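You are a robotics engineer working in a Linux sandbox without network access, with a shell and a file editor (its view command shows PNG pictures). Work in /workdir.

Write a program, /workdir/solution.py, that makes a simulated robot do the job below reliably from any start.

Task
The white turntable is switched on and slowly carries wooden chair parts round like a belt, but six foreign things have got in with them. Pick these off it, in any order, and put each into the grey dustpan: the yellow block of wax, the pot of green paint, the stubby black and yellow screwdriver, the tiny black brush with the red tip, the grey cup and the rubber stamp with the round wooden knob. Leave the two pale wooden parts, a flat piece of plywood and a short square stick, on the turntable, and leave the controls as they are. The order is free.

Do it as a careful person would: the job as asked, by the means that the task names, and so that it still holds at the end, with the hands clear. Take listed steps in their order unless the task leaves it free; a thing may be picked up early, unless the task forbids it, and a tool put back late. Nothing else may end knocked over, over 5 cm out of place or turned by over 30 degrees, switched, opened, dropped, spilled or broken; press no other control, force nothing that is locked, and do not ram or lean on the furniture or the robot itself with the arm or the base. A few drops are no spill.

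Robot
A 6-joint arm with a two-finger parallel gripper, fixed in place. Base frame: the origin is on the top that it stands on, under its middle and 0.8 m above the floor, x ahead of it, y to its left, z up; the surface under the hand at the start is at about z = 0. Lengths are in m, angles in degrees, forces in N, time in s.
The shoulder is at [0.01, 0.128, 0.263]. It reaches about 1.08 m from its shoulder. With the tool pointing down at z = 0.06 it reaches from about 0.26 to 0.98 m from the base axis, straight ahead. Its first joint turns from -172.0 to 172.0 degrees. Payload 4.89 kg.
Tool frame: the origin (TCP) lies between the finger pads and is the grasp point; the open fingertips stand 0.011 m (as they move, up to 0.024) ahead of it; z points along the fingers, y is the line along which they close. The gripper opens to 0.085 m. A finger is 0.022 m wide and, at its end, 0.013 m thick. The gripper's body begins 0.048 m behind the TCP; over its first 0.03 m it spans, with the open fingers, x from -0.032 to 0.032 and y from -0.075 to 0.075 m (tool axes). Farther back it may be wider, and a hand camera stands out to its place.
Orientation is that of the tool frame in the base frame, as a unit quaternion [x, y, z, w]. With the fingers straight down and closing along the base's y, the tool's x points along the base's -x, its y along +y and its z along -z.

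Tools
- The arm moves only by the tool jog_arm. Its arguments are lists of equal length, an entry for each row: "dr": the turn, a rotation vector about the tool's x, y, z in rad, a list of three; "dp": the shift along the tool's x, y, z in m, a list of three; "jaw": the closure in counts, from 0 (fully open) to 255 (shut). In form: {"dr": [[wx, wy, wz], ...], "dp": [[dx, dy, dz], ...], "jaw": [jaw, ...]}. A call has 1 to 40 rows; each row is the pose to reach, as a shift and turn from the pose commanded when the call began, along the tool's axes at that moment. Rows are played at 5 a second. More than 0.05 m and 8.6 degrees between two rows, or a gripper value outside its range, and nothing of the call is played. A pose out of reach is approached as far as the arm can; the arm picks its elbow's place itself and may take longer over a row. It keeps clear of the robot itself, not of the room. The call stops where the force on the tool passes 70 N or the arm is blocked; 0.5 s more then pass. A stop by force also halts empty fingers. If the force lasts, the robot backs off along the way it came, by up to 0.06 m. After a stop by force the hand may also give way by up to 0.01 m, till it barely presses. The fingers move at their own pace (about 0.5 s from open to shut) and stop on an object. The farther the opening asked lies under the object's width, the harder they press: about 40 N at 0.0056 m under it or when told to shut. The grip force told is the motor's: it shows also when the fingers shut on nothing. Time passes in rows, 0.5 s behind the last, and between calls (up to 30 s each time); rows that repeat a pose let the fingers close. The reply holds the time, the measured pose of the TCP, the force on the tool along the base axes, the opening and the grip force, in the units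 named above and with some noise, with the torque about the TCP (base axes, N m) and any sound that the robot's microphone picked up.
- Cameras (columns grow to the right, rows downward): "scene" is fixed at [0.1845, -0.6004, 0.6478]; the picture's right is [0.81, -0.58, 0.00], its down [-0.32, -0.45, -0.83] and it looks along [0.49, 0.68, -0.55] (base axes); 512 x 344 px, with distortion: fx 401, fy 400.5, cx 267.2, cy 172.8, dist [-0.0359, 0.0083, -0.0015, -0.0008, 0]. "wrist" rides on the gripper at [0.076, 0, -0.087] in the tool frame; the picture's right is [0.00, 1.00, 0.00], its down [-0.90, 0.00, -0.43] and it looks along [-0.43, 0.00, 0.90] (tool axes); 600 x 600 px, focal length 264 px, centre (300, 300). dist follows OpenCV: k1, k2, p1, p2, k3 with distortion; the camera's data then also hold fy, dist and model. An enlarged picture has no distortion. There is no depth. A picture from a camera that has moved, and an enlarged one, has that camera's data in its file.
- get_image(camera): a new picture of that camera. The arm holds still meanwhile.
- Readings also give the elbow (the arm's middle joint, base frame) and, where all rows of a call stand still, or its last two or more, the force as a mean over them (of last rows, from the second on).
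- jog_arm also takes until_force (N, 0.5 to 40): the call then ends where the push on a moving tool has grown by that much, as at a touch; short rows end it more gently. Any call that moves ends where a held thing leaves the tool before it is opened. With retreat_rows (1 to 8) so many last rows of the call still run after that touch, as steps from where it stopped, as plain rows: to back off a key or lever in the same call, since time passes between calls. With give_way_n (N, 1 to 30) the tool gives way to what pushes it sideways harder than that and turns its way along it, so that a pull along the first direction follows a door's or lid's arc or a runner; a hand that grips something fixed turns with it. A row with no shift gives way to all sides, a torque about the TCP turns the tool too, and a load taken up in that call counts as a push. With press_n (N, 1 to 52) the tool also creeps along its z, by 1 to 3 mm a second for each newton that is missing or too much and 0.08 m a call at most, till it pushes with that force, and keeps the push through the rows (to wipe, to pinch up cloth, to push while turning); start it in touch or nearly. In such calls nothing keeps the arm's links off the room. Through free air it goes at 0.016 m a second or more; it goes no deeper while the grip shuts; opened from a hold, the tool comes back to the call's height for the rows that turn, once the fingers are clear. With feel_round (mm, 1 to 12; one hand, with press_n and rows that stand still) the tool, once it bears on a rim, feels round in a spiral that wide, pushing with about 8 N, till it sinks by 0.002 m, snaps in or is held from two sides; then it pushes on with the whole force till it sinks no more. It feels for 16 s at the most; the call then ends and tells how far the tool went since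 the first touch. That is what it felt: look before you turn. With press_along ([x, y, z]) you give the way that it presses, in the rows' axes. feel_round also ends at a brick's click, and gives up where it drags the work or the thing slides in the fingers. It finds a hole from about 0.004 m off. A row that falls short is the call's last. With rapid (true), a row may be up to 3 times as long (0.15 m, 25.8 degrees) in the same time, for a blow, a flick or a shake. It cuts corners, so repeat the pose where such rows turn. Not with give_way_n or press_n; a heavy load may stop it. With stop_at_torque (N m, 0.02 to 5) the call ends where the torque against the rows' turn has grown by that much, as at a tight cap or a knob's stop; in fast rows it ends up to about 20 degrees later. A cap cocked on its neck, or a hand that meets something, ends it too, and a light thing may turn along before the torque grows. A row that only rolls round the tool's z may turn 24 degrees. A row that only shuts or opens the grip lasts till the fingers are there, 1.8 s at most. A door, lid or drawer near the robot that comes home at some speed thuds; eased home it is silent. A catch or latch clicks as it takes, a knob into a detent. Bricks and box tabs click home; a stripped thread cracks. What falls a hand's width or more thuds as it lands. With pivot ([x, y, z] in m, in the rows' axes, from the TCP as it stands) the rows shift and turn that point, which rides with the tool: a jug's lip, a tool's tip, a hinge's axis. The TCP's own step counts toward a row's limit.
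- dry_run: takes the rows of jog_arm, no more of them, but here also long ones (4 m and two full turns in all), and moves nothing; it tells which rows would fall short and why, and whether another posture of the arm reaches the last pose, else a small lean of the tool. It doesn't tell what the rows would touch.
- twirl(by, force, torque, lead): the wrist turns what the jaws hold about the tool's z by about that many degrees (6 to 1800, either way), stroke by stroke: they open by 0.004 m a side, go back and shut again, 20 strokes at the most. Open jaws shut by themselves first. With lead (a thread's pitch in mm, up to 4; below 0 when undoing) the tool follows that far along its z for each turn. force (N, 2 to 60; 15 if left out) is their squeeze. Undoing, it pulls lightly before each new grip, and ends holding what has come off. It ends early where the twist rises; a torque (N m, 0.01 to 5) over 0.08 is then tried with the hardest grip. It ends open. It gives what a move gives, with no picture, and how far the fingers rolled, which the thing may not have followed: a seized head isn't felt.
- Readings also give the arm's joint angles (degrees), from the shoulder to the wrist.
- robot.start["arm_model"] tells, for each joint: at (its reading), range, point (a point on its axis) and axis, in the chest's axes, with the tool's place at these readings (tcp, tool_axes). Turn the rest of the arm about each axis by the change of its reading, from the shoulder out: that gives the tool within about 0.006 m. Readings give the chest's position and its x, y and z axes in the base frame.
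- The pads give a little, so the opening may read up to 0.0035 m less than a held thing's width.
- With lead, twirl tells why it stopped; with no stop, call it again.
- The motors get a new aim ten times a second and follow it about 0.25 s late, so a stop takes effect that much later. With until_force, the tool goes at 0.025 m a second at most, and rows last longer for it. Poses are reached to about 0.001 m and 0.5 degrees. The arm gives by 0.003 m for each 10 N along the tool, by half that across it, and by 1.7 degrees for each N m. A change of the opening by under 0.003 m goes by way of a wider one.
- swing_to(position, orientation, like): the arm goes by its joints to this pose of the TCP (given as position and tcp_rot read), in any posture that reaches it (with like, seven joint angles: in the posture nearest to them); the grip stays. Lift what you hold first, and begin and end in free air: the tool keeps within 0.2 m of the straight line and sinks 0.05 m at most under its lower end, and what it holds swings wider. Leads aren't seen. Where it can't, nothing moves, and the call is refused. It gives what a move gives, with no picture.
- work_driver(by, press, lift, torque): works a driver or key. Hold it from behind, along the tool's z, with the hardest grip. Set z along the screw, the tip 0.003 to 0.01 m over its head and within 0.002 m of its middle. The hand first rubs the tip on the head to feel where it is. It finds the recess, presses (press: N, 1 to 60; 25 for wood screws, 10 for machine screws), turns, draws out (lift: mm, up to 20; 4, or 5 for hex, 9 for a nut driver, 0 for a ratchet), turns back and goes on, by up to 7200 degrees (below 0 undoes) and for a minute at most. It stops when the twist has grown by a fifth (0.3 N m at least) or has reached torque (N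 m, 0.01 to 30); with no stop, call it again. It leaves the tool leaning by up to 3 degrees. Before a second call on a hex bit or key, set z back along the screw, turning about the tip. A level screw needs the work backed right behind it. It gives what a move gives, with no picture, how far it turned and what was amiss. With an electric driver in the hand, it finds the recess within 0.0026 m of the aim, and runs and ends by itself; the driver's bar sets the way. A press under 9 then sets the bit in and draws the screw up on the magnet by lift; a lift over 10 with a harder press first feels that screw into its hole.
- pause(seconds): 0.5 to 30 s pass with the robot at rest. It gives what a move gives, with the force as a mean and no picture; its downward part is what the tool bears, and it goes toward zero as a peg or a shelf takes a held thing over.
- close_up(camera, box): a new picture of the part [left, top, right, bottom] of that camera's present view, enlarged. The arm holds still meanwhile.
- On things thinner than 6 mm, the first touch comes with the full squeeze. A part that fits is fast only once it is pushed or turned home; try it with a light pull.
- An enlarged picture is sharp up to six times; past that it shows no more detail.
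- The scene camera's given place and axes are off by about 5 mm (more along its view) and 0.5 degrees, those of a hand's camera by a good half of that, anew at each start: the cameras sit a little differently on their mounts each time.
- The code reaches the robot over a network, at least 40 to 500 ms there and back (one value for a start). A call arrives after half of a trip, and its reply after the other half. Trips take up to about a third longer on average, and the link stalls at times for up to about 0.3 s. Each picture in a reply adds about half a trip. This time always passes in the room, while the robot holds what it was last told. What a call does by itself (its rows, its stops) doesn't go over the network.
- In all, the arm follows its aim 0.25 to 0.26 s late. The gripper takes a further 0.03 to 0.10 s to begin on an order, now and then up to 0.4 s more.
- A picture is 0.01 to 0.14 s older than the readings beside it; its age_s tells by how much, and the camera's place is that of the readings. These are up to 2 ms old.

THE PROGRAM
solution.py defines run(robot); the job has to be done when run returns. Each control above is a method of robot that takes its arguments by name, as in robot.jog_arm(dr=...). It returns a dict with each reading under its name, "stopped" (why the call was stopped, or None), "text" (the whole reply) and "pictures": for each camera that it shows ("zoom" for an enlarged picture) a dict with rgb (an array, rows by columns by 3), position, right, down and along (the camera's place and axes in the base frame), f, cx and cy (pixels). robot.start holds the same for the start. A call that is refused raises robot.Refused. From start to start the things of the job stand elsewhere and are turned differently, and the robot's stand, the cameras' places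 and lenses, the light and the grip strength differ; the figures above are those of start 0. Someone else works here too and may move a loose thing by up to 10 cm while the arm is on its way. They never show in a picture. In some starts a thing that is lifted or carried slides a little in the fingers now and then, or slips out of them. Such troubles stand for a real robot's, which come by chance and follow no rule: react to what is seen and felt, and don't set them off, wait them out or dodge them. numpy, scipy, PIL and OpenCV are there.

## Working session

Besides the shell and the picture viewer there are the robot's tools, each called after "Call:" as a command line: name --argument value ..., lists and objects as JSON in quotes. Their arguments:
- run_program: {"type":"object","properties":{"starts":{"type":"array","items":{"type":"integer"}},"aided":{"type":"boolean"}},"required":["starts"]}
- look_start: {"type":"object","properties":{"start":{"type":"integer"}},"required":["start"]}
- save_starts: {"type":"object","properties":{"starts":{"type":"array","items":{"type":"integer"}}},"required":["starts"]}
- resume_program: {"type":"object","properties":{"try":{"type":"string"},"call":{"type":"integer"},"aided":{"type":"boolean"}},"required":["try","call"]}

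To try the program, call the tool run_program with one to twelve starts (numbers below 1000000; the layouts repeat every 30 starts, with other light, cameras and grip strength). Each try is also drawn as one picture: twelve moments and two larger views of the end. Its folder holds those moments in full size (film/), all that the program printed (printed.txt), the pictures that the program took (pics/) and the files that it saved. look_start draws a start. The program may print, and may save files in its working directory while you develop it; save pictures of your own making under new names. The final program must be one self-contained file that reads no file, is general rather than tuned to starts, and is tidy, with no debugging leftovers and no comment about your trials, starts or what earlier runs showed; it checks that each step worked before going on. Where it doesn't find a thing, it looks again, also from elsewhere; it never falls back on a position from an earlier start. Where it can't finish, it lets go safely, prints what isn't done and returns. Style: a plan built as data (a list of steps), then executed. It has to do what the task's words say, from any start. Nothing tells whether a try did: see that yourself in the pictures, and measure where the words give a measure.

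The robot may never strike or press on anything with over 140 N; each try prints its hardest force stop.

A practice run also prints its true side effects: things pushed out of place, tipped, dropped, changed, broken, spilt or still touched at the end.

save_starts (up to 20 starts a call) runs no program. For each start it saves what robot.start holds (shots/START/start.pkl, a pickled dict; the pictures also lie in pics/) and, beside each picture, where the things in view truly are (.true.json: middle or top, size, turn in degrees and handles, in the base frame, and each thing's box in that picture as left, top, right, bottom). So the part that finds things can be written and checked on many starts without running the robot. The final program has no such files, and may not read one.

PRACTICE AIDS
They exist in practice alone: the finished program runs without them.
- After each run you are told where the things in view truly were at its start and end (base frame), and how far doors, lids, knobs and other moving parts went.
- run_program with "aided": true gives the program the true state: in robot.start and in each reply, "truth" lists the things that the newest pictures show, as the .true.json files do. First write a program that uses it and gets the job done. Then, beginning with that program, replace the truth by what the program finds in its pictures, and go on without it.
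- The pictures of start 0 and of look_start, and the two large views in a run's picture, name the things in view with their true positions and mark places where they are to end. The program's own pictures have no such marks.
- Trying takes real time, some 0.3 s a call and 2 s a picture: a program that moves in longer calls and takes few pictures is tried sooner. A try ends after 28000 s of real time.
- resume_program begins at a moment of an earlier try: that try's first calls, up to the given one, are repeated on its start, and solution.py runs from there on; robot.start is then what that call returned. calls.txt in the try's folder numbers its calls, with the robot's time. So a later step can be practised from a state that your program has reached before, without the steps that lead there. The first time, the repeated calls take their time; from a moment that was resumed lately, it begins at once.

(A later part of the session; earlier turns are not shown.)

View /workdir/dev/m0.png

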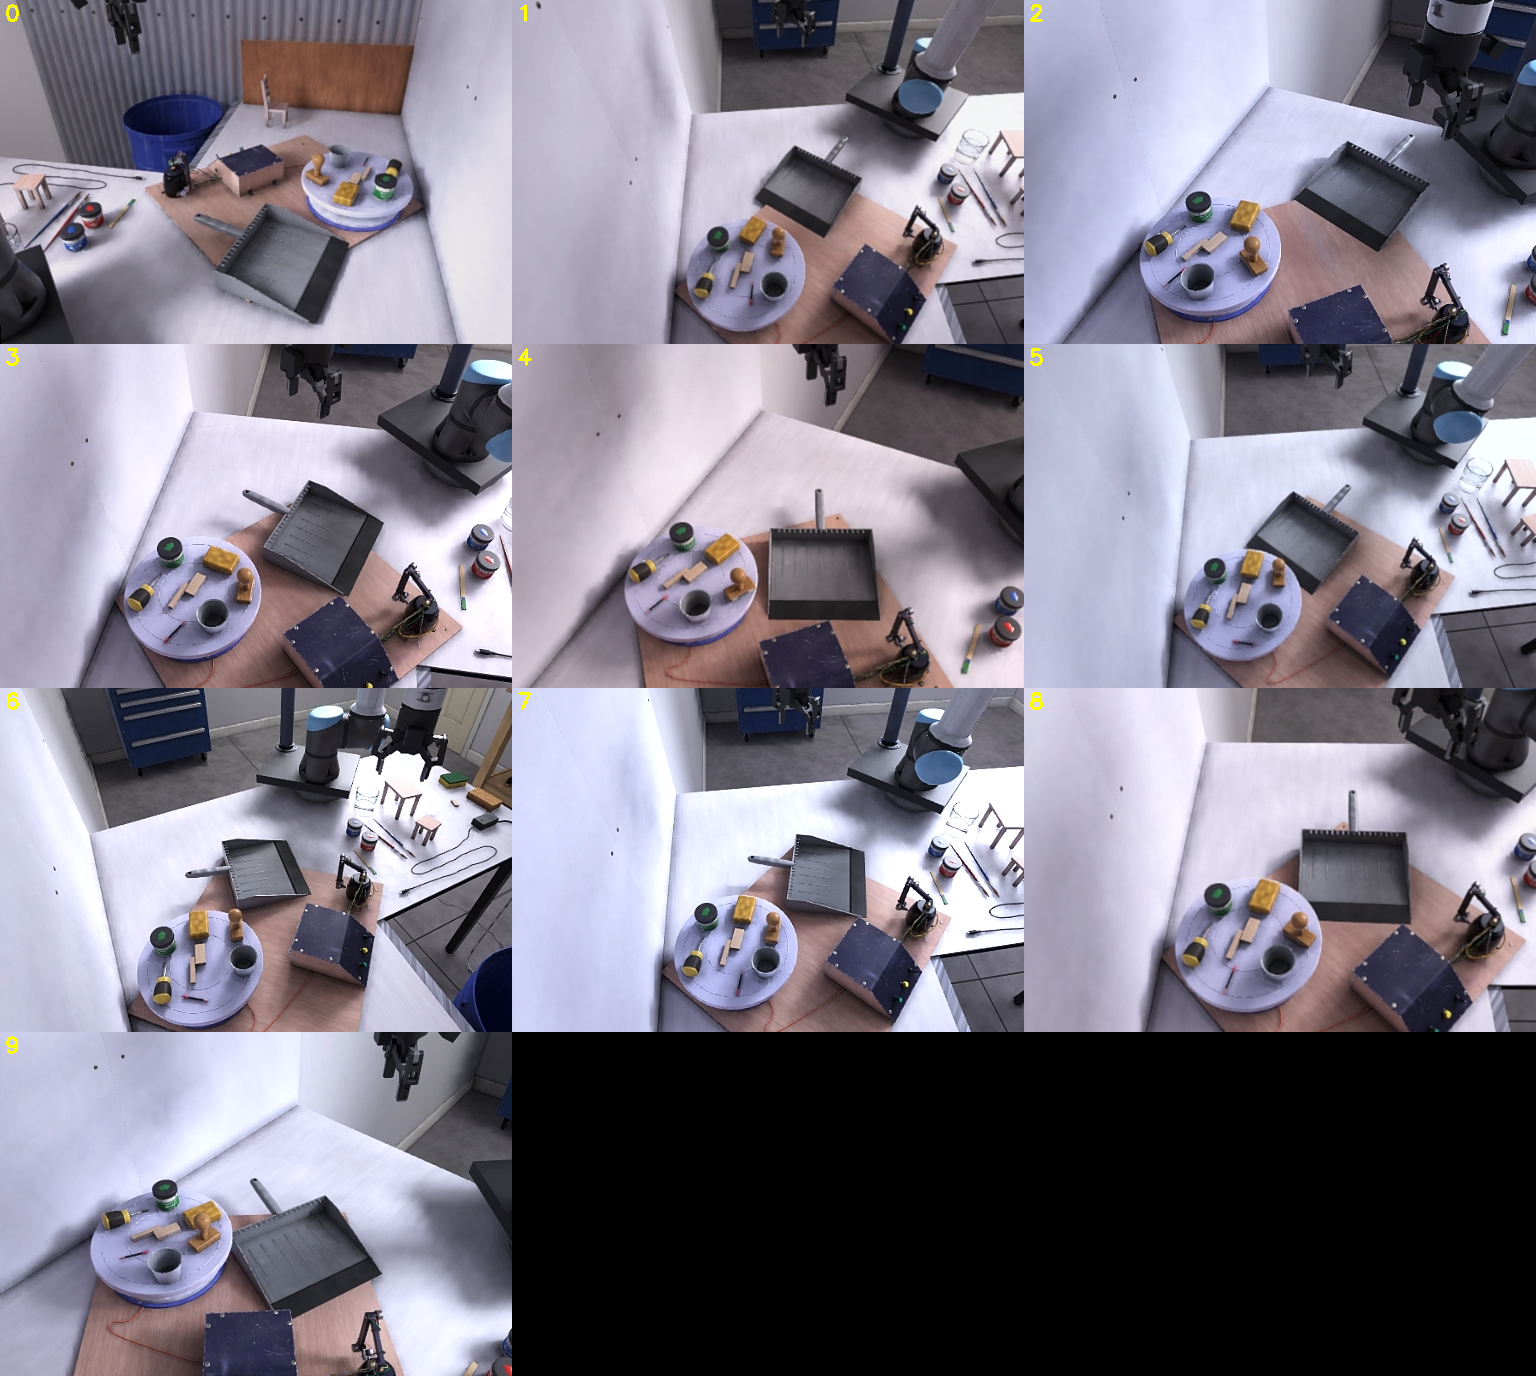

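View /workdir/dev/m1.png

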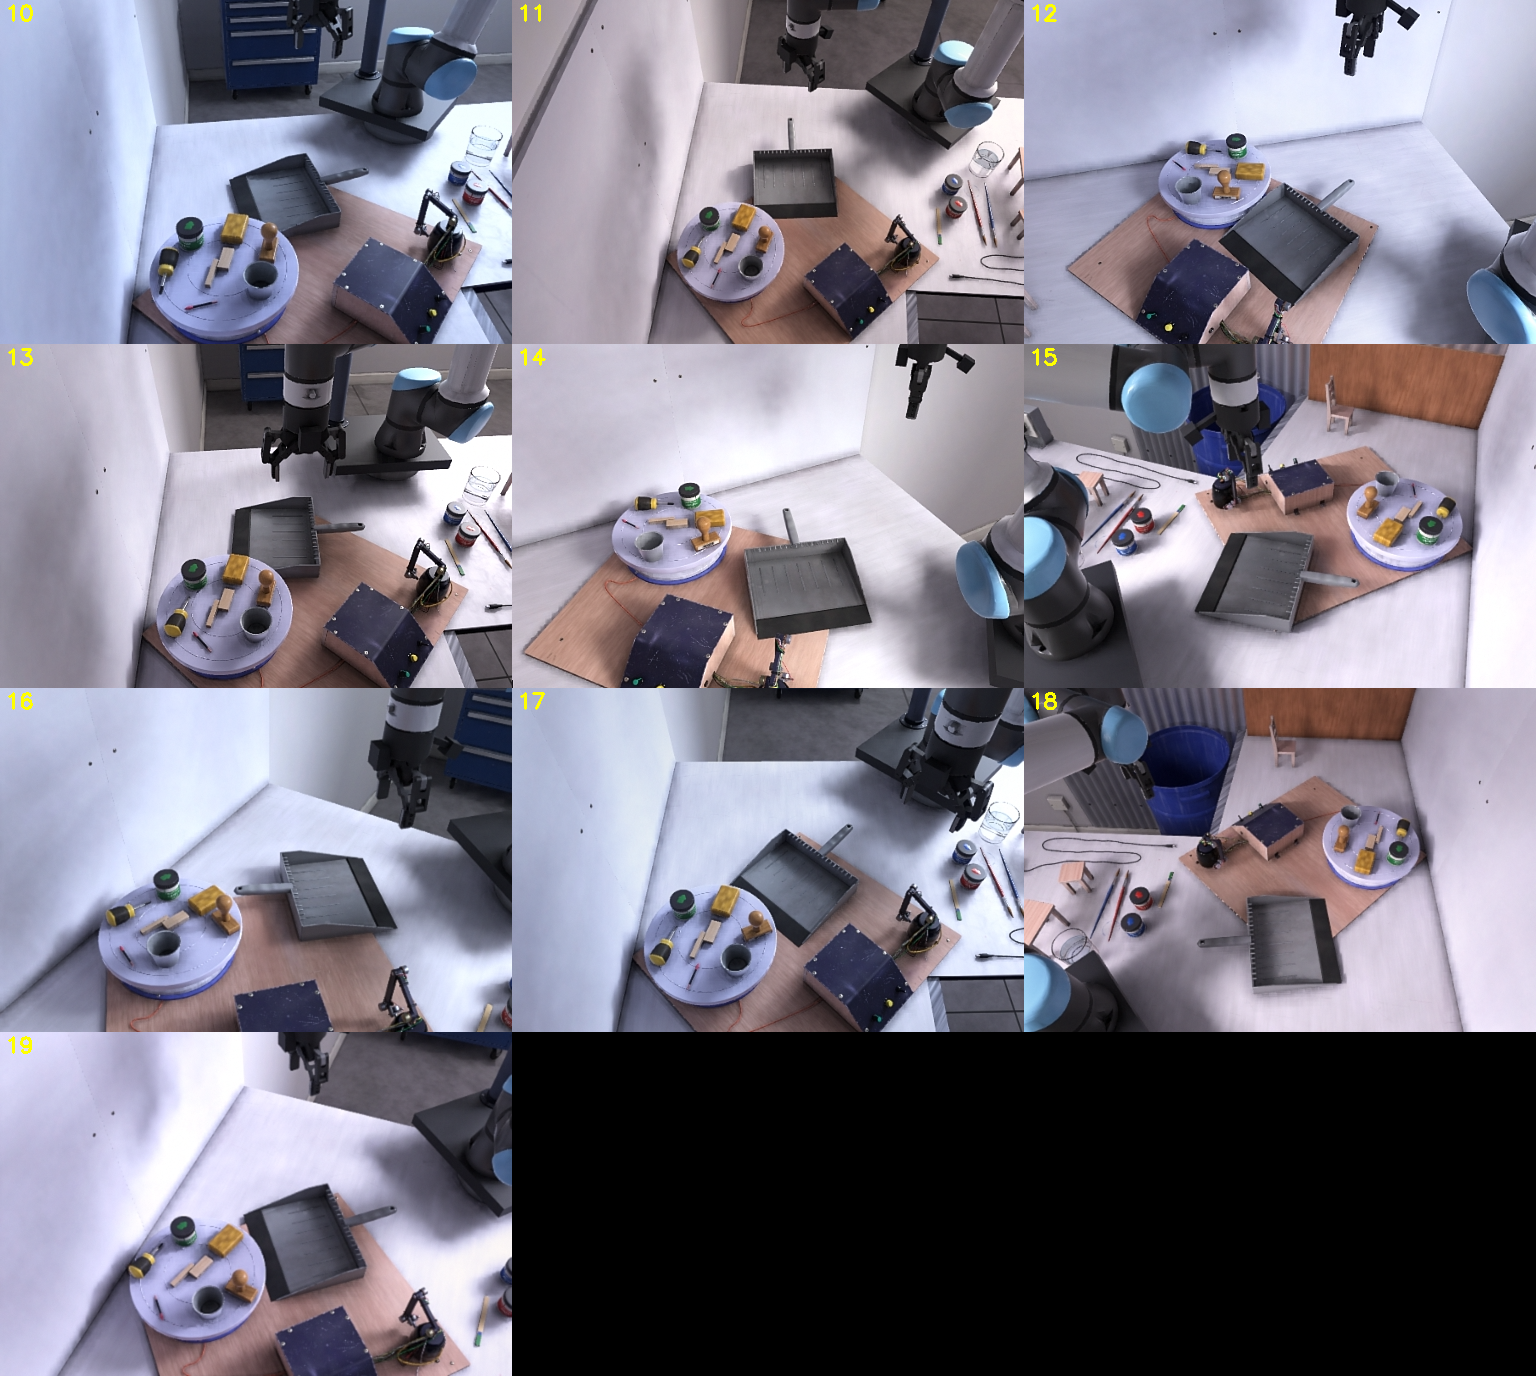

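View /workdir/dev/m2.png

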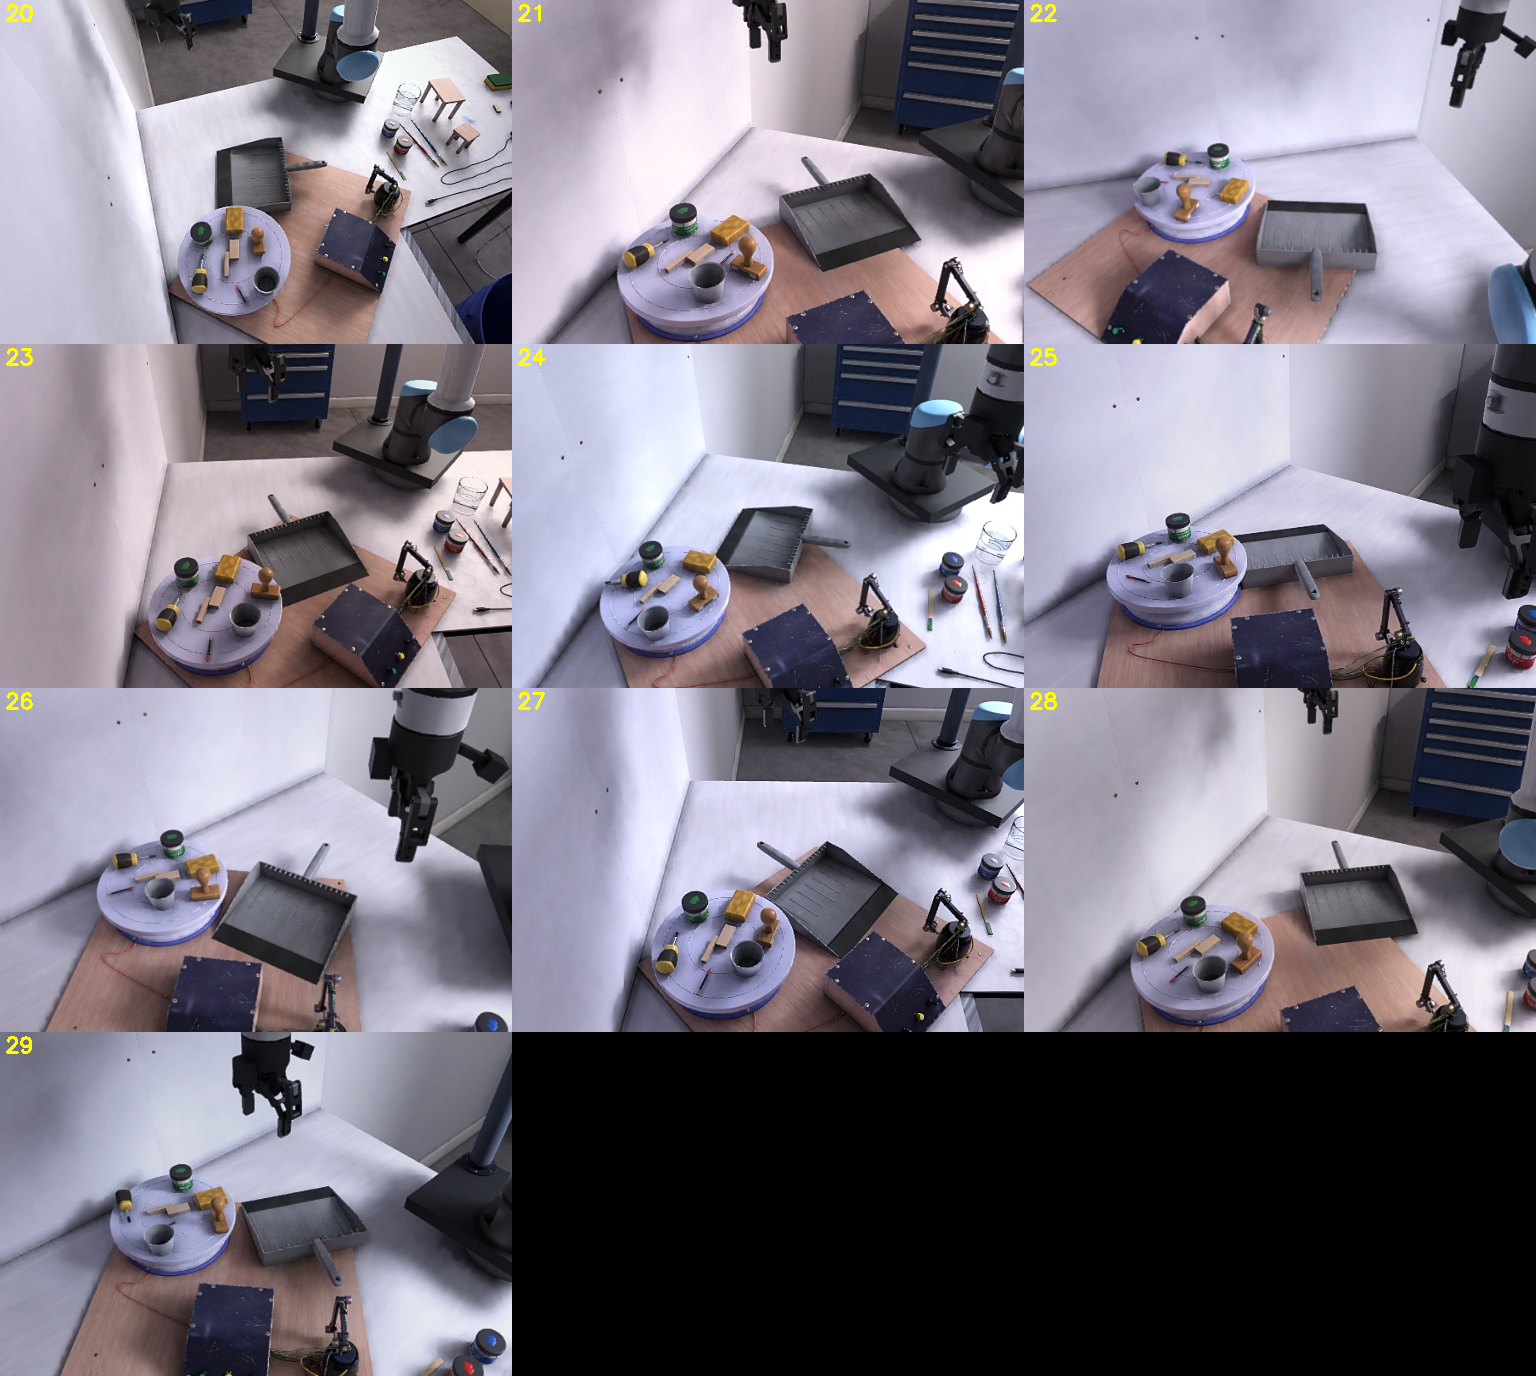

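```bash
cd /workdir; cat > solution.py <<'E'
import numpy as np, pickle, time
from scipy.spatial.transform import Rotation as R
def run(robot):
    s=robot.start
    print(s.keys()); print([t['name'] for t in s['truth']] if isinstance(s['truth'],list) else s['truth'])
    log=[s]
    r=robot.swing_to(position=[0.72,-0.02,0.33],orientation=[0,1,0,0]); log.append(r); print(r['text'])
    for i in range(4):
        r=robot.get_image(camera='wrist'); log.append(r); print(r['text']); print(r.keys())
        r=robot.pause(seconds=2); log.append(r); print(r['text'])
    r=robot.close_up(camera='wrist',box=[150,120,450,420]); log.append(r); print(r['text'])
    r=robot.jog_arm(dr=[[0,0,0]]*2,dp=[[0,0,0.03],[0,0,0.06]],jaw=[0,0]); log.append(r); print(r['text']); print(r['pictures'].keys())
    r=robot.get_image(camera='wrist'); log.append(r)
    r=robot.get_image(camera='scene'); log.append(r)
    r=robot.close_up(camera='scene',box=[100,130,300,330]); log.append(r); print(r['text'])
    r=robot.dry_run(dr=[[0,0,0]]*2,dp=[[0,0,0.03],[-0.4,0,0.06]],jaw=[0,0]); log.append(r); print(r)
    pickle.dump(log,open('log.pkl','wb'))
E
```

```text
(no output)
```

Call:
run_program --starts '[3]' --aided true

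```text
start 3: the program ran to its end; ended at 16 s after 15 calls; force stops 0; side effects: none; picture: runs/003_start3/film.png
truly, at the start (base frame, m): beeswax block middle [0.775, -0.069, 0.091], turned -60.0 degrees; dustpan middle [0.538, -0.076, 0.041], turned 115.0 degrees; pot of green paint middle [0.855, -0.137, 0.103], turned -152.0 degrees; stubby screwdriver middle [0.935, -0.095, 0.096], turned -152.0 degrees; stubby brush middle [0.935, 0.013, 0.082], turned 16.0 degrees; paint mixing cup middle [0.862, 0.043, 0.103], turned -152.0 degrees; rubber stamp middle [0.772, 0.019, 0.119], turned -133.0 degrees; lid of the green paint middle [0.855, -0.137, 0.124], turned -152.0 degrees; teach arm upper link middle [0.498, 0.227, 0.127], turned to -0.0 degrees (shut 0.0, open 60.0); teach arm fore link middle [0.51, 0.203, 0.09], turned to 0.0 degrees (shut 0.0, open 100.0); plywood offcut middle [0.848, -0.053, 0.085], turned -152.0 degrees; red wrist wire middle [0.492, 0.201, 0.048]
truly, at the end (base frame, m): beeswax block middle [0.775, -0.069, 0.091], turned -60.0 degrees; dustpan middle [0.538, -0.076, 0.041], turned 115.0 degrees; pot of green paint middle [0.855, -0.137, 0.103], turned -152.0 degrees; stubby screwdriver middle [0.935, -0.095, 0.096], turned -152.0 degrees; stubby brush middle [0.935, 0.013, 0.082], turned 16.0 degrees; paint mixing cup middle [0.862, 0.043, 0.103], turned -152.0 degrees; rubber stamp middle [0.772, 0.019, 0.119], turned -133.0 degrees; plywood offcut middle [0.848, -0.053, 0.085], turned -152.0 degrees; lid of the green paint middle [0.855, -0.137, 0.124], turned -152.0 degrees; turntable plate middle [0.859, -0.047, 0.072], turned to -17.2 degrees (shut 0.0, open 90.0); spare chair leg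 middle [0.889, -0.051, 0.085], turned -152.0 degrees; servo lead middle [0.879, 0.142, 0.011]; teach arm fore link middle [0.51, 0.203, 0.09], turned to 0.0 degrees (shut 0.0, open 100.0); teach arm upper link middle [0.498, 0.227, 0.127], turned to -0.0 degrees (shut 0.0, open 60.0); grey signal wire middle [0.555, 0.254, 0.064]; yellow signal wire middle [0.55, 0.255, 0.068]
truly, parts that move: teach arm upper link turns from 0 (shut) to 60 (open) degrees: -0 at the start, -0 to -0 on the way, -0 at the end; teach arm fore link turns from 0 (shut) to 100 (open) degrees: 0 at the start, 0 to 0 on the way, 0 at the end; turntable plate turns from 0 (shut) to 90 (open) degrees: -17.2 at the start, -17.2 to -17.2 on the way, -17.2 at the end
: [[0.588, -0.184, 0.058]]}, {'name': 'pot of green paint', 'centre': [0.855, -0.137, 0.103], 'size': [0.048, 0.048, 0.047], 'yaw': -152.0, 'tilt': 0, 'foot_top_z': [0.08, 0.127]}, {'name': 'stubby screwdriver', 'centre': [0.935, -0.095, 0.096], 'size': [0.095, 0.036, 0.033], 'yaw': -152.0, 'tilt': 0, 'foot_top_z': [0.08, 0.113], 'handles': [[0.958, -0.083, 0.096]]}, {'name': 'stubby brush', 'centre': [0.935, 0.013, 0.082], 'size': [0.058, 0.005, 0.005], 'yaw': 16.0, 'tilt': 0, 'foot_top_z': [0.08, 0.085]}, {'name': 'paint mixing cup', 'centre': [0.862, 0.043, 0.103], 'size': [0.061, 0.059, 0.046], 'yaw': -152.0, 'tilt': 0, 'foot_top_z': [0.08, 0.126]}, {'name': 'rubber stamp', 'centre': [0.772, 0.019, 0.119], 'size': [0.062, 0.032, 0.078], 'yaw': -133.0, 'tilt': 0, 'foot_top_z': [0.08, 0.158], 'handles': [[0.772, 0.019, 0.141]]}, {'name': 'plywood offcut', 'centre': [0.848, -0.053, 0.085], 'size': [0.05, 0.022, 0.01], 'yaw': -152.0, 'tilt': 0, 'foot_top_z': [0.08, 0.09]}, {'name': 'lid of the green paint', 'centre': [0.855, -0.137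, 0.124], 'size': [0.052, 0.051, 0.012], 'yaw': -152.0, 'tilt': 0, 'foot_top_z': [0.119, 0.13]}, {'name': 'turntable plate', 'centre': [0.859, -0.047, 0.072], 'handles': [[0.737, -0.112, 0.072]], 'moves': 'turns', 'axis': [0.0, 0.0, 1.0], 'pivot': [0.859, -0.047, 0.07], 'now': -17.2, 'shut_open': [0.0, 90.0]}, {'name': 'spare chair leg', 'centre': [0.889, -0.051, 0.085], 'size': [0.061, 0.01, 0.01], 'yaw': -152.0, 'tilt': 0, 'foot_top_z': [0.08, 0.09]}, {'name': 'servo lead', 'centre': [0.879, 0.142, 0.011], 'corners': [[0.893, 0.074, 0.012], [0.953, 0.111, 0.011], [0.768, 0.195, 0.014], [0.768, 0.195, 0.014]], 'top_z': 0.014}, {'name': 'teach arm fore link', 'centre': [0.51, 0.203, 0.09], 'handles': [[0.509, 0.203, 0.096]], 'moves': 'turns', 'axis': [-1.0, -0.09, 0.0], 'pivot': [0.498, 0.2, 0.141], 'now': 0.0, 'shut_open': [0.0, 100.0]}, {'name': 'teach arm upper link', 'centre': [0.498, 0.227, 0.127], 'handles': [[0.497, 0.231, 0.125]], 'moves': 'turns', 'axis': [-1.0, -0.09, 0.0], 'pivot': [0.499, 0.262, 0.109], 'now': -0.0, 'shut_open': [0.0, 60.0]}, {'name': 'grey signal wire', 'centre': [0.555, 0.254, 0.064], 'corners': [[0.62, 0.234, 0.017], [0.62, 0.234, 0.017], [0.495, 0.266, 0.101], [0.493, 0.257, 0.104]], 'top_z': 0.104}, {'name': 'yellow signal wire', 'centre': [0.55, 0.255, 0.068], 'corners': [[0.62, 0.237, 0.019], [0.62, 0.237, 0.019], [0.489, 0.269, 0.106], [0.492, 0.256, 0.101]], 'top_z': 0.106}], 'pictures': {}}
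```

```bash
cd /workdir; ls -R runs/003_start3 | head -70; cat runs/003_start3/calls.txt; cut -c1-400 runs/003_start3/printed.txt | head -150
```

```text
runs/003_start3:
calls.txt
film
film.png
log.pkl
pics
printed.txt
solution.py

runs/003_start3/film:
00_0s.png
01_0s.png
02_8s.png
03_8s.png
04_8s.png
05_13s.png
06_13s.png
07_15s.png
08_15s.png
09_15s.png
10_16s.png
11_16s.png

runs/003_start3/pics:
000_scene.json
000_scene.png
000_wrist.json
000_wrist.png
002_wrist.json
002_wrist.png
004_wrist.json
004_wrist.png
007_wrist.json
007_wrist.png
009_wrist.json
009_wrist.png
012_zoom.json
012_zoom.png
014_wrist.json
014_wrist.png
015_scene.json
015_scene.png
016_zoom.json
016_zoom.png
1 1.6 s swing_to
2 1.8 s get_image
3 4.5 s pause
4 4.7 s get_image
5 7.4 s pause
6 7.6 s get_image
7 10.3 s pause
8 10.5 s get_image
9 13.2 s pause
10 13.4 s close_up
11 14.5 s jog_arm
12 14.7 s get_image
13 14.9 s get_image
14 15.2 s close_up
15 15.4 s dry_run
dict_keys(['stopped', 'text', 't', 'position', 'tcp_rot', 'wrist_force', 'moment', 'grip_width', 'gripper_force', 'joint angles', 'elbow', 'chest position', 'chest axes', 'truth', 'pictures', 'arm_model'])
['beeswax block', 'dustpan', 'pot of green paint', 'stubby screwdriver', 'stubby brush', 'paint mixing cup', 'rubber stamp', 'lid of the green paint', 'teach arm upper link', 'teach arm fore link', 'plywood offcut', 'red wrist wire']
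t: 1.6
position: [0.7198, -0.0196, 0.3303]
tcp_rot: [0.0, 1.0, -0.001, -0.001]
wrist_force: [0.3, 0.7, 0.8]
moment: [-0.04, 0.02, -0.01]
grip_width: 0.0854
gripper_force: 0.0
joint angles: [-13.4, 22.6, 0.0, 79.5, 102.1, 90.1, -13.4]
elbow: [0.2214, -0.0306, 0.654]
chest position: [0.0001, 0.0002, 0.2628]
chest axes: [[1.0, 0.0002, 0.0], [-0.0002, 1.0, 0.0], [0.0, 0.0, 1.0]]
taken
dict_keys(['stopped', 'text', 'taken', 'truth', 'pictures'])
t: 4.5
position: [0.7198, -0.02, 0.3302]
tcp_rot: [0.0, 1.0, 0.0, 0.0]
wrist_force: [0.6, -0.6, -0.5]
mean force: [-0.04, -0.14, 0.14]
moment: [-0.02, 0.02, -0.01]
grip_width: 0.0854
gripper_force: 0.1
joint angles: [-13.5, 22.6, 0.0, 79.7, 102.3, 90.0, -13.5]
elbow: [0.2209, -0.0315, 0.6549]
chest position: [-0.0, 0.0001, 0.2628]
chest axes: [[1.0, 0.0, 0.0], [0.0, 1.0, 0.0], [0.0, 0.0, 1.0]]
taken
dict_keys(['stopped', 'text', 'taken', 'truth', 'pictures'])
t: 7.4
position: [0.7198, -0.02, 0.3302]
tcp_rot: [0.0, 1.0, 0.0, 0.0]
wrist_force: [1.3, -0.4, -0.5]
mean force: [-0.18, -0.24, -0.05]
moment: [0.0, -0.01, 0.0]
grip_width: 0.0854
gripper_force: 0.1
joint angles: [-13.5, 22.6, 0.0, 79.7, 102.3, 90.0, -13.5]
elbow: [0.2209, -0.0315, 0.6549]
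chest position: [-0.0, 0.0001, 0.2628]
chest axes: [[1.0, 0.0, 0.0], [0.0, 1.0, 0.0], [0.0, 0.0, 1.0]]
taken
dict_keys(['stopped', 'text', 'taken', 'truth', 'pictures'])
t: 10.3
position: [0.7198, -0.02, 0.3302]
tcp_rot: [0.0, 1.0, 0.0, 0.0]
wrist_force: [-0.1, -0.2, 0.4]
mean force: [-0.28, 0.0, -0.02]
moment: [0.03, -0.02, -0.01]
grip_width: 0.0854
gripper_force: 0.1
joint angles: [-13.5, 22.6, 0.0, 79.7, 102.3, 90.0, -13.5]
elbow: [0.2209, -0.0315, 0.6549]
chest position: [-0.0, 0.0001, 0.2628]
chest axes: [[1.0, 0.0, 0.0], [0.0, 1.0, 0.0], [0.0, 0.0, 1.0]]
taken
dict_keys(['stopped', 'text', 'taken', 'truth', 'pictures'])
t: 13.2
position: [0.7198, -0.02, 0.3302]
tcp_rot: [0.0, 1.0, 0.0, 0.0]
wrist_force: [0.1, 0.0, 0.5]
mean force: [0.11, 0.11, 0.22]
moment: [0.01, 0.02, 0.01]
grip_width: 0.0854
gripper_force: 0.1
joint angles: [-13.5, 22.6, 0.0, 79.7, 102.3, 90.0, -13.5]
elbow: [0.2209, -0.0315, 0.6549]
chest position: [-0.0, 0.0001, 0.2628]
chest axes: [[1.0, 0.0, 0.0], [0.0, 1.0, 0.0], [0.0, 0.0, 1.0]]
2.00 times; it has an f, cx and cy of its own
t: 14.5
position: [0.7197, -0.0201, 0.27]
tcp_rot: [0.0, 1.0, 0.0, 0.0]
wrist_force: [0.0, 0.4, 1.1]
moment: [0.0, -0.02, -0.01]
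grip_width: 0.0854
gripper_force: 0.1
joint angles: [-13.5, 24.9, 0.0, 85.5, 110.3, 90.0, -13.5]
elbow: [0.2349, -0.0329, 0.6467]
joints allow a turn about the tool's z of: [180.0, -160.0]
chest position: [-0.0, 0.0001, 0.2628]
chest axes: [[1.0, 0.0, 0.0], [0.0, 1.0, 0.0], [0.0, 0.0, 1.0]]
dict_keys([])
1.71 times; it has an f, cx and cy of its own
{'stopped': None, 'text': 'would fall short: row 2 (row 2: joint 3 at its end (1 is at the shoulder); short by 0.158 m and 0.0 degrees; no clear posture reaches the last pose from here)', 'would fall short': 'row 2 (row 2: joint 3 at its end (1 is at the shoulder); short by 0.158 m and 0.0 degrees; no clear posture reaches the last pose from here)', 'truth': [{'name': 'beeswax block', 'centre': [0
```

View /workdir/runs/003_start3/film.png

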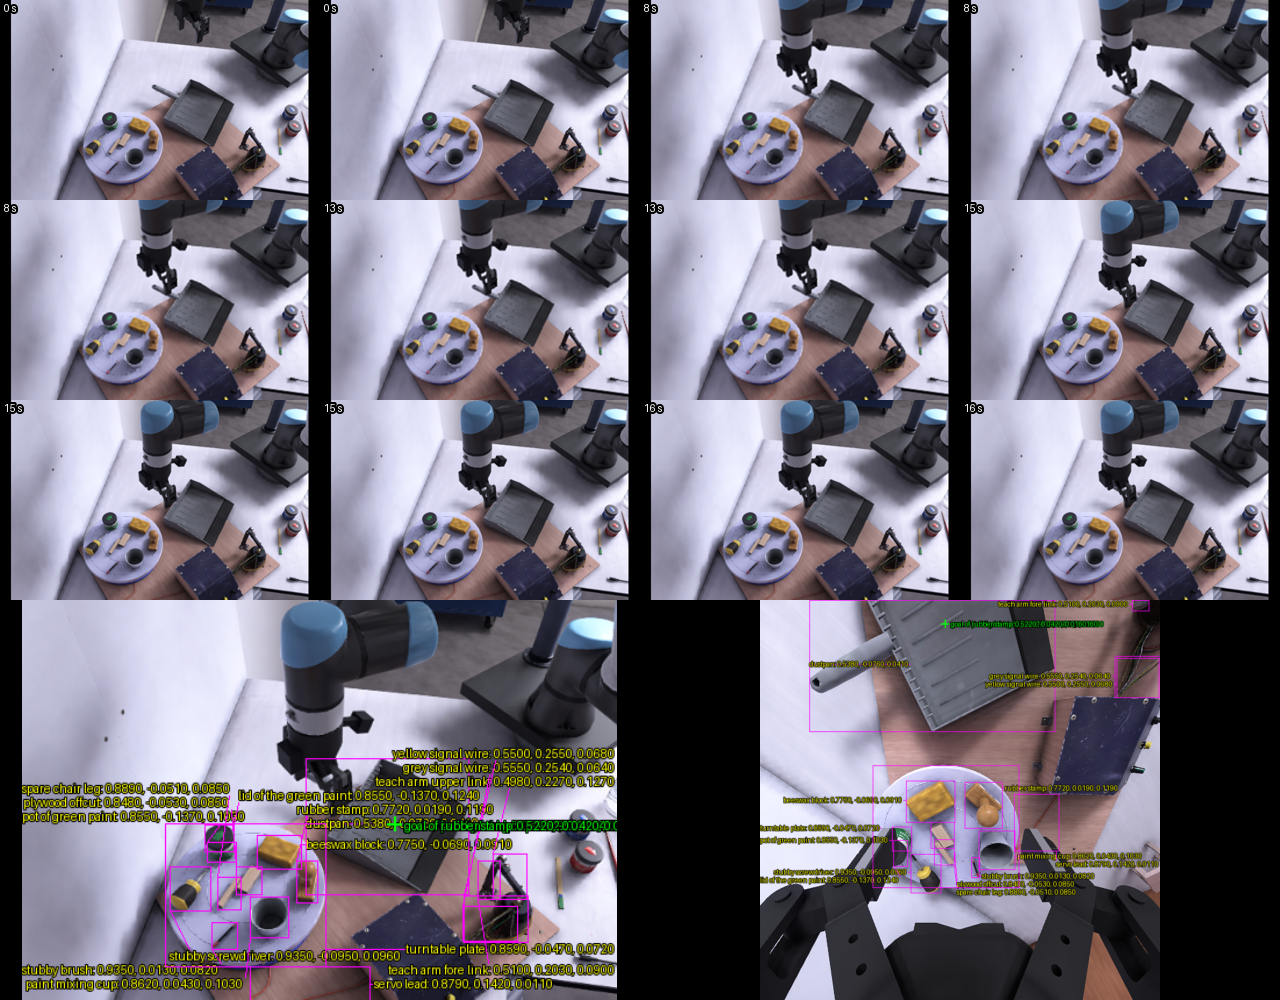

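```bash
cd /workdir; cat > solution.py <<'E'
import numpy as np, pickle, time
from scipy.spatial.transform import Rotation as R
def show(r):
    T={t['name']:t for t in r['truth']}
    print(r.get('t'), T.get('turntable plate',{}).get('now'), T.get('pot of green paint',{}).get('centre'),T.get('beeswax block',{}).get('centre'),T.get('beeswax block',{}).get('yaw'), r.get('sound'))
def run(robot):
    s=robot.start
    log=[s]
    r=robot.swing_to(position=[0.80,-0.04,0.33],orientation=[0,1,0,0]); log.append(r); 
    r=robot.get_image(camera='wrist'); log.append(r)
    print({k:v for k,v in r.items() if k not in ('truth','pictures')})
    for i in range(40):
        r=robot.pause(seconds=4); show(r)
    r=robot.get_image(camera='wrist'); log.append(r)
    pickle.dump(log,open('log.pkl','wb'))
E
```

```text
(no output)
```

Call:
run_program --starts '[3,4]' --aided true

```text
start 3: the program ran to its end; ended at 190 s after 43 calls; force stops 0; side effects: none; picture: runs/004_start3/film.png
truly, at the start (base frame, m): beeswax block middle [0.775, -0.069, 0.091], turned -60.0 degrees; dustpan middle [0.538, -0.076, 0.041], turned 115.0 degrees; pot of green paint middle [0.855, -0.137, 0.103], turned -152.0 degrees; stubby screwdriver middle [0.935, -0.095, 0.096], turned -152.0 degrees; stubby brush middle [0.935, 0.013, 0.082], turned 16.0 degrees; paint mixing cup middle [0.862, 0.043, 0.103], turned -152.0 degrees; rubber stamp middle [0.772, 0.019, 0.119], turned -133.0 degrees; lid of the green paint middle [0.855, -0.137, 0.124], turned -152.0 degrees; teach arm upper link middle [0.498, 0.227, 0.127], turned to -0.0 degrees (shut 0.0, open 60.0); teach arm fore link middle [0.51, 0.203, 0.09], turned to 0.0 degrees (shut 0.0, open 100.0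); plywood offcut middle [0.848, -0.053, 0.085], turned -152.0 degrees; red wrist wire middle [0.492, 0.201, 0.048]
truly, at the end (base frame, m): beeswax block middle [0.775, -0.069, 0.091], turned -60.0 degrees; dustpan middle [0.538, -0.076, 0.041], turned 115.0 degrees; pot of green paint middle [0.855, -0.137, 0.103], turned -152.0 degrees; stubby screwdriver middle [0.935, -0.095, 0.096], turned -152.0 degrees; stubby brush middle [0.935, 0.013, 0.082], turned 16.0 degrees; paint mixing cup middle [0.862, 0.043, 0.103], turned -152.0 degrees; rubber stamp middle [0.772, 0.019, 0.119], turned -133.0 degrees; lid of the green paint middle [0.855, -0.137, 0.124], turned -152.0 degrees; plywood offcut middle [0.848, -0.053, 0.085], turned -152.0 degrees; spare chair leg middle [0.889, -0.051, 0.085], turned -152.0 degrees; turntable plate middle [0.859, -0.047, 0.072], turned to -17.2 degrees (shut 0.0, open 90.0); servo lead middle [0.879, 0.142, 0.011]; teach arm fore link middle [0.51, 0.203, 0.09], turned to 0.0 degrees (shut 0.0, open 100.0)
truly, parts that move: teach arm upper link turns from 0 (shut) to 60 (open) degrees: -0 at the start, -0 to -0 on the way, -0 at the end; teach arm fore link turns from 0 (shut) to 100 (open) degrees: 0 at the start, 0 to 0 on the way, 0 at the end; turntable plate turns from 0 (shut) to 90 (open) degrees: -17.2 at the start, -17.2 to -17.2 on the way, -17.2 at the end
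.775, -0.069, 0.091] -60.0 None
25.6 -17.2 [0.855, -0.137, 0.103] [0.775, -0.069, 0.091] -60.0 None
30.3 -17.2 [0.855, -0.137, 0.103] [0.775, -0.069, 0.091] -60.0 None
35.0 -17.2 [0.855, -0.137, 0.103] [0.775, -0.069, 0.091] -60.0 None
39.6 -17.2 [0.855, -0.137, 0.103] [0.775, -0.069, 0.091] -60.0 None
44.3 -17.2 [0.855, -0.137, 0.103] [0.775, -0.069, 0.091] -60.0 None
48.9 -17.2 [0.855, -0.137, 0.103] [0.775, -0.069, 0.091] -60.0 None
53.6 -17.2 [0.855, -0.137, 0.103] [0.775, -0.069, 0.091] -60.0 None
58.2 -17.2 [0.855, -0.137, 0.103] [0.775, -0.069, 0.091] -60.0 None
62.9 -17.2 [0.855, -0.137, 0.103] [0.775, -0.069, 0.091] -60.0 None
67.5 -17.2 [0.855, -0.137, 0.103] [0.775, -0.069, 0.091] -60.0 None
72.2 -17.2 [0.855, -0.137, 0.103] [0.775, -0.069, 0.091] -60.0 None
76.9 -17.2 [0.855, -0.137, 0.103] [0.775, -0.069, 0.091] -60.0 None
81.6 -17.2 [0.855, -0.137, 0.103] [0.775, -0.069, 0.091] -60.0 None
86.2 -17.2 [0.855, -0.137, 0.103] [0.775, -0.069, 0.091] -60.0 None
90.9 -17.2 [0.855, -0.137, 0.103] [0.775, -0.069, 0.091] -60.0 None
95.5 -17.2 [0.855, -0.137, 0.103] [0.775, -0.069, 0.091] -60.0 None
100.2 -17.2 [0.855, -0.137, 0.103] [0.775, -0.069, 0.091] -60.0 None
104.9 -17.2 [0.855, -0.137, 0.103] [0.775, -0.069, 0.091] -60.0 None
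109.6 -17.2 [0.855, -0.137, 0.103] [0.775, -0.069, 0.091] -60.0 None
114.2 -17.2 [0.855, -0.137, 0.103] [0.775, -0.069, 0.091] -60.0 None
118.9 -17.2 [0.855, -0.137, 0.103] [0.775, -0.069, 0.091] -60.0 None
123.6 -17.2 [0.855, -0.137, 0.103] [0.775, -0.069, 0.091] -60.0 None
128.3 -17.2 [0.855, -0.137, 0.103] [0.775, -0.069, 0.091] -60.0 None
133.0 -17.2 [0.855, -0.137, 0.103] [0.775, -0.069, 0.091] -60.0 None
137.6 -17.2 [0.855, -0.137, 0.103] [0.775, -0.069, 0.091] -60.0 None
142.3 -17.2 [0.855, -0.137, 0.103] [0.775, -0.069, 0.091] -60.0 None
147.0 -17.2 [0.855, -0.137, 0.103] [0.775, -0.069, 0.091] -60.0 None
151.7 -17.2 [0.855, -0.137, 0.103] [0.775, -0.069, 0.091] -60.0 None
156.3 -17.2 [0.855, -0.137, 0.103] [0.775, -0.069, 0.091] -60.0 None
161.0 -17.2 [0.855, -0.137, 0.103] [0.775, -0.069, 0.091] -60.0 None
165.6 -17.2 [0.855, -0.137, 0.103] [0.775, -0.069, 0.091] -60.0 None
170.3 -17.2 [0.855, -0.137, 0.103] [0.775, -0.069, 0.091] -60.0 None
175.0 -17.2 [0.855, -0.137, 0.103] [0.775, -0.069, 0.091] -60.0 None
179.7 -17.2 [0.855, -0.137, 0.103] [0.775, -0.069, 0.091] -60.0 None
184.4 -17.2 [0.855, -0.137, 0.103] [0.775, -0.069, 0.091] -60.0 None
189.1 -17.2 [0.855, -0.137, 0.103] [0.775, -0.069, 0.091] -60.0 None

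start 4: the program ran to its end; ended at 187 s after 43 calls; force stops 0; side effects: none; picture: runs/004_start4/film.png
truly, at the start (base frame, m): beeswax block middle [0.814, -0.125, 0.091], turned -152.0 degrees; dustpan middle [0.589, -0.09, 0.041], turned 70.0 degrees; pot of green paint middle [0.891, -0.173, 0.103], turned -152.0 degrees; stubby screwdriver middle [0.97, -0.131, 0.096], turned -152.0 degrees; stubby brush middle [0.974, -0.041, 0.082], turned -152.0 degrees; paint mixing cup middle [0.897, 0.007, 0.103], turned -152.0 degrees; rubber stamp middle [0.806, -0.015, 0.119], turned -167.0 degrees; lid of the green paint middle [0.891, -0.173, 0.124], turned -152.0 degrees
truly, at the end (base frame, m): beeswax block middle [0.814, -0.125, 0.091], turned -152.0 degrees; dustpan middle [0.589, -0.09, 0.041], turned 70.0 degrees; pot of green paint middle [0.891, -0.173, 0.103], turned -152.0 degrees; stubby screwdriver middle [0.97, -0.131, 0.096], turned -152.0 degrees; stubby brush middle [0.974, -0.041, 0.082], turned -152.0 degrees; paint mixing cup middle [0.897, 0.007, 0.103], turned -152.0 degrees; rubber stamp middle [0.806, -0.015, 0.119], turned -167.0 degrees; lid of the green paint middle [0.891, -0.173, 0.124], turned -152.0 degrees; plywood offcut middle [0.883, -0.088, 0.085], turned -152.0 degrees; turntable plate middle [0.894, -0.083, 0.072], turned to -17.2 degrees (shut 0.0, open 90.0); spare chair leg middle [0.924, -0.086, 0.085], turned -152.0 degrees; servo lead middle [0.914, 0.107, 0.011]; teach arm fore link middle [0.545, 0.168, 0.09], turned to 0.0 degrees (shut 0.0, open 100.0); teach arm upper link middle [0.533, 0.192, 0.127], turned to -0.0 degrees (shut 0.0, open 60.0); turntable knob middle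 [0.769, 0.269, 0.04], turned to 25.0 degrees (shut -135.0, open 135.0); grey signal wire middle [0.59, 0.218, 0.064]
truly, parts that move: turntable plate turns from 0 (shut) to 90 (open) degrees: -17.2 at the start, -17.2 to -17.2 on the way, -17.2 at the end; teach arm fore link turns from 0 (shut) to 100 (open) degrees: 0 at the start, 0 to 0 on the way, 0 at the end; teach arm upper link turns from 0 (shut) to 60 (open) degrees: -0 at the start, -0 to -0 on the way, -0 at the end; turntable knob turns from -135 (shut) to 135 (open) degrees: 25 at the start, 25 to 25 on the way, 25 at the end
7 -17.2 [0.891, -0.173, 0.103] [0.814, -0.125, 0.091] -152.0 None
29.3 -17.2 [0.891, -0.173, 0.103] [0.814, -0.125, 0.091] -152.0 None
34.0 -17.2 [0.891, -0.173, 0.103] [0.814, -0.125, 0.091] -152.0 None
38.6 -17.2 [0.891, -0.173, 0.103] [0.814, -0.125, 0.091] -152.0 None
43.2 -17.2 [0.891, -0.173, 0.103] [0.814, -0.125, 0.091] -152.0 None
47.9 -17.2 [0.891, -0.173, 0.103] [0.814, -0.125, 0.091] -152.0 None
52.5 -17.2 [0.891, -0.173, 0.103] [0.814, -0.125, 0.091] -152.0 None
57.1 -17.2 [0.891, -0.173, 0.103] [0.814, -0.125, 0.091] -152.0 None
61.7 -17.2 [0.891, -0.173, 0.103] [0.814, -0.125, 0.091] -152.0 None
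66.3 -17.2 [0.891, -0.173, 0.103] [0.814, -0.125, 0.091] -152.0 None
71.0 -17.2 [0.891, -0.173, 0.103] [0.814, -0.125, 0.091] -152.0 None
75.5 -17.2 [0.891, -0.173, 0.103] [0.814, -0.125, 0.091] -152.0 None
80.2 -17.2 [0.891, -0.173, 0.103] [0.814, -0.125, 0.091] -152.0 None
84.8 -17.2 [0.891, -0.173, 0.103] [0.814, -0.125, 0.091] -152.0 None
89.4 -17.2 [0.891, -0.173, 0.103] [0.814, -0.125, 0.091] -152.0 None
94.0 -17.2 [0.891, -0.173, 0.103] [0.814, -0.125, 0.091] -152.0 None
98.6 -17.2 [0.891, -0.173, 0.103] [0.814, -0.125, 0.091] -152.0 None
103.2 -17.2 [0.891, -0.173, 0.103] [0.814, -0.125, 0.091] -152.0 None
107.8 -17.2 [0.891, -0.173, 0.103] [0.814, -0.125, 0.091] -152.0 None
112.5 -17.2 [0.891, -0.173, 0.103] [0.814, -0.125, 0.091] -152.0 None
117.1 -17.2 [0.891, -0.173, 0.103] [0.814, -0.125, 0.091] -152.0 None
121.7 -17.2 [0.891, -0.173, 0.103] [0.814, -0.125, 0.091] -152.0 None
126.3 -17.2 [0.891, -0.173, 0.103] [0.814, -0.125, 0.091] -152.0 None
130.9 -17.2 [0.891, -0.173, 0.103] [0.814, -0.125, 0.091] -152.0 None
135.5 -17.2 [0.891, -0.173, 0.103] [0.814, -0.125, 0.091] -152.0 None
140.1 -17.2 [0.891, -0.173, 0.103] [0.814, -0.125, 0.091] -152.0 None
144.7 -17.2 [0.891, -0.173, 0.103] [0.814, -0.125, 0.091] -152.0 None
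149.3 -17.2 [0.891, -0.173, 0.103] [0.814, -0.125, 0.091] -152.0 None
153.9 -17.2 [0.891, -0.173, 0.103] [0.814, -0.125, 0.091] -152.0 None
158.6 -17.2 [0.891, -0.173, 0.103] [0.814, -0.125, 0.091] -152.0 None
163.2 -17.2 [0.891, -0.173, 0.103] [0.814, -0.125, 0.091] -152.0 None
167.8 -17.2 [0.891, -0.173, 0.103] [0.814, -0.125, 0.091] -152.0 None
172.4 -17.2 [0.891, -0.173, 0.103] [0.814, -0.125, 0.091] -152.0 None
177.1 -17.2 [0.891, -0.173, 0.103] [0.814, -0.125, 0.091] -152.0 None
181.8 -17.2 [0.891, -0.173, 0.103] [0.814, -0.125, 0.091] -152.0 None
186.4 -17.2 [0.891, -0.173, 0.103] [0.814, -0.125, 0.091] -152.0 None
```

```bash
cd /workdir; head -3 runs/004_start3/printed.txt | cut -c1-600; ls runs/004_start3/pics runs/004_start4/pics; python3 - <<'E'
import cv2,glob,numpy as np
rows=[]
for d in ('runs/004_start3','runs/004_start4'):
    f=sorted(glob.glob(d+'/pics/*wrist.png'))[1:]
    rows.append(np.hstack([cv2.resize(cv2.imread(x)[80:430,120:470],None,fx=2,fy=2,interpolation=cv2.INTER_CUBIC) for x in (f[0],f[-1])]))
cv2.imwrite('dev/a.png',np.vstack(rows))
E
```

```text
{'stopped': None, 'text': 'taken', 'taken': ''}
6.9 -17.2 [0.855, -0.137, 0.103] [0.775, -0.069, 0.091] -60.0 None
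11.5 -17.2 [0.855, -0.137, 0.103] [0.775, -0.069, 0.091] -60.0 None
runs/004_start3/pics:
000_scene.json
000_scene.png
000_wrist.json
000_wrist.png
002_wrist.json
002_wrist.png
063_wrist.json
063_wrist.png

runs/004_start4/pics:
000_scene.json
000_scene.png
000_wrist.json
000_wrist.png
002_wrist.json
002_wrist.png
063_wrist.json
063_wrist.png
```

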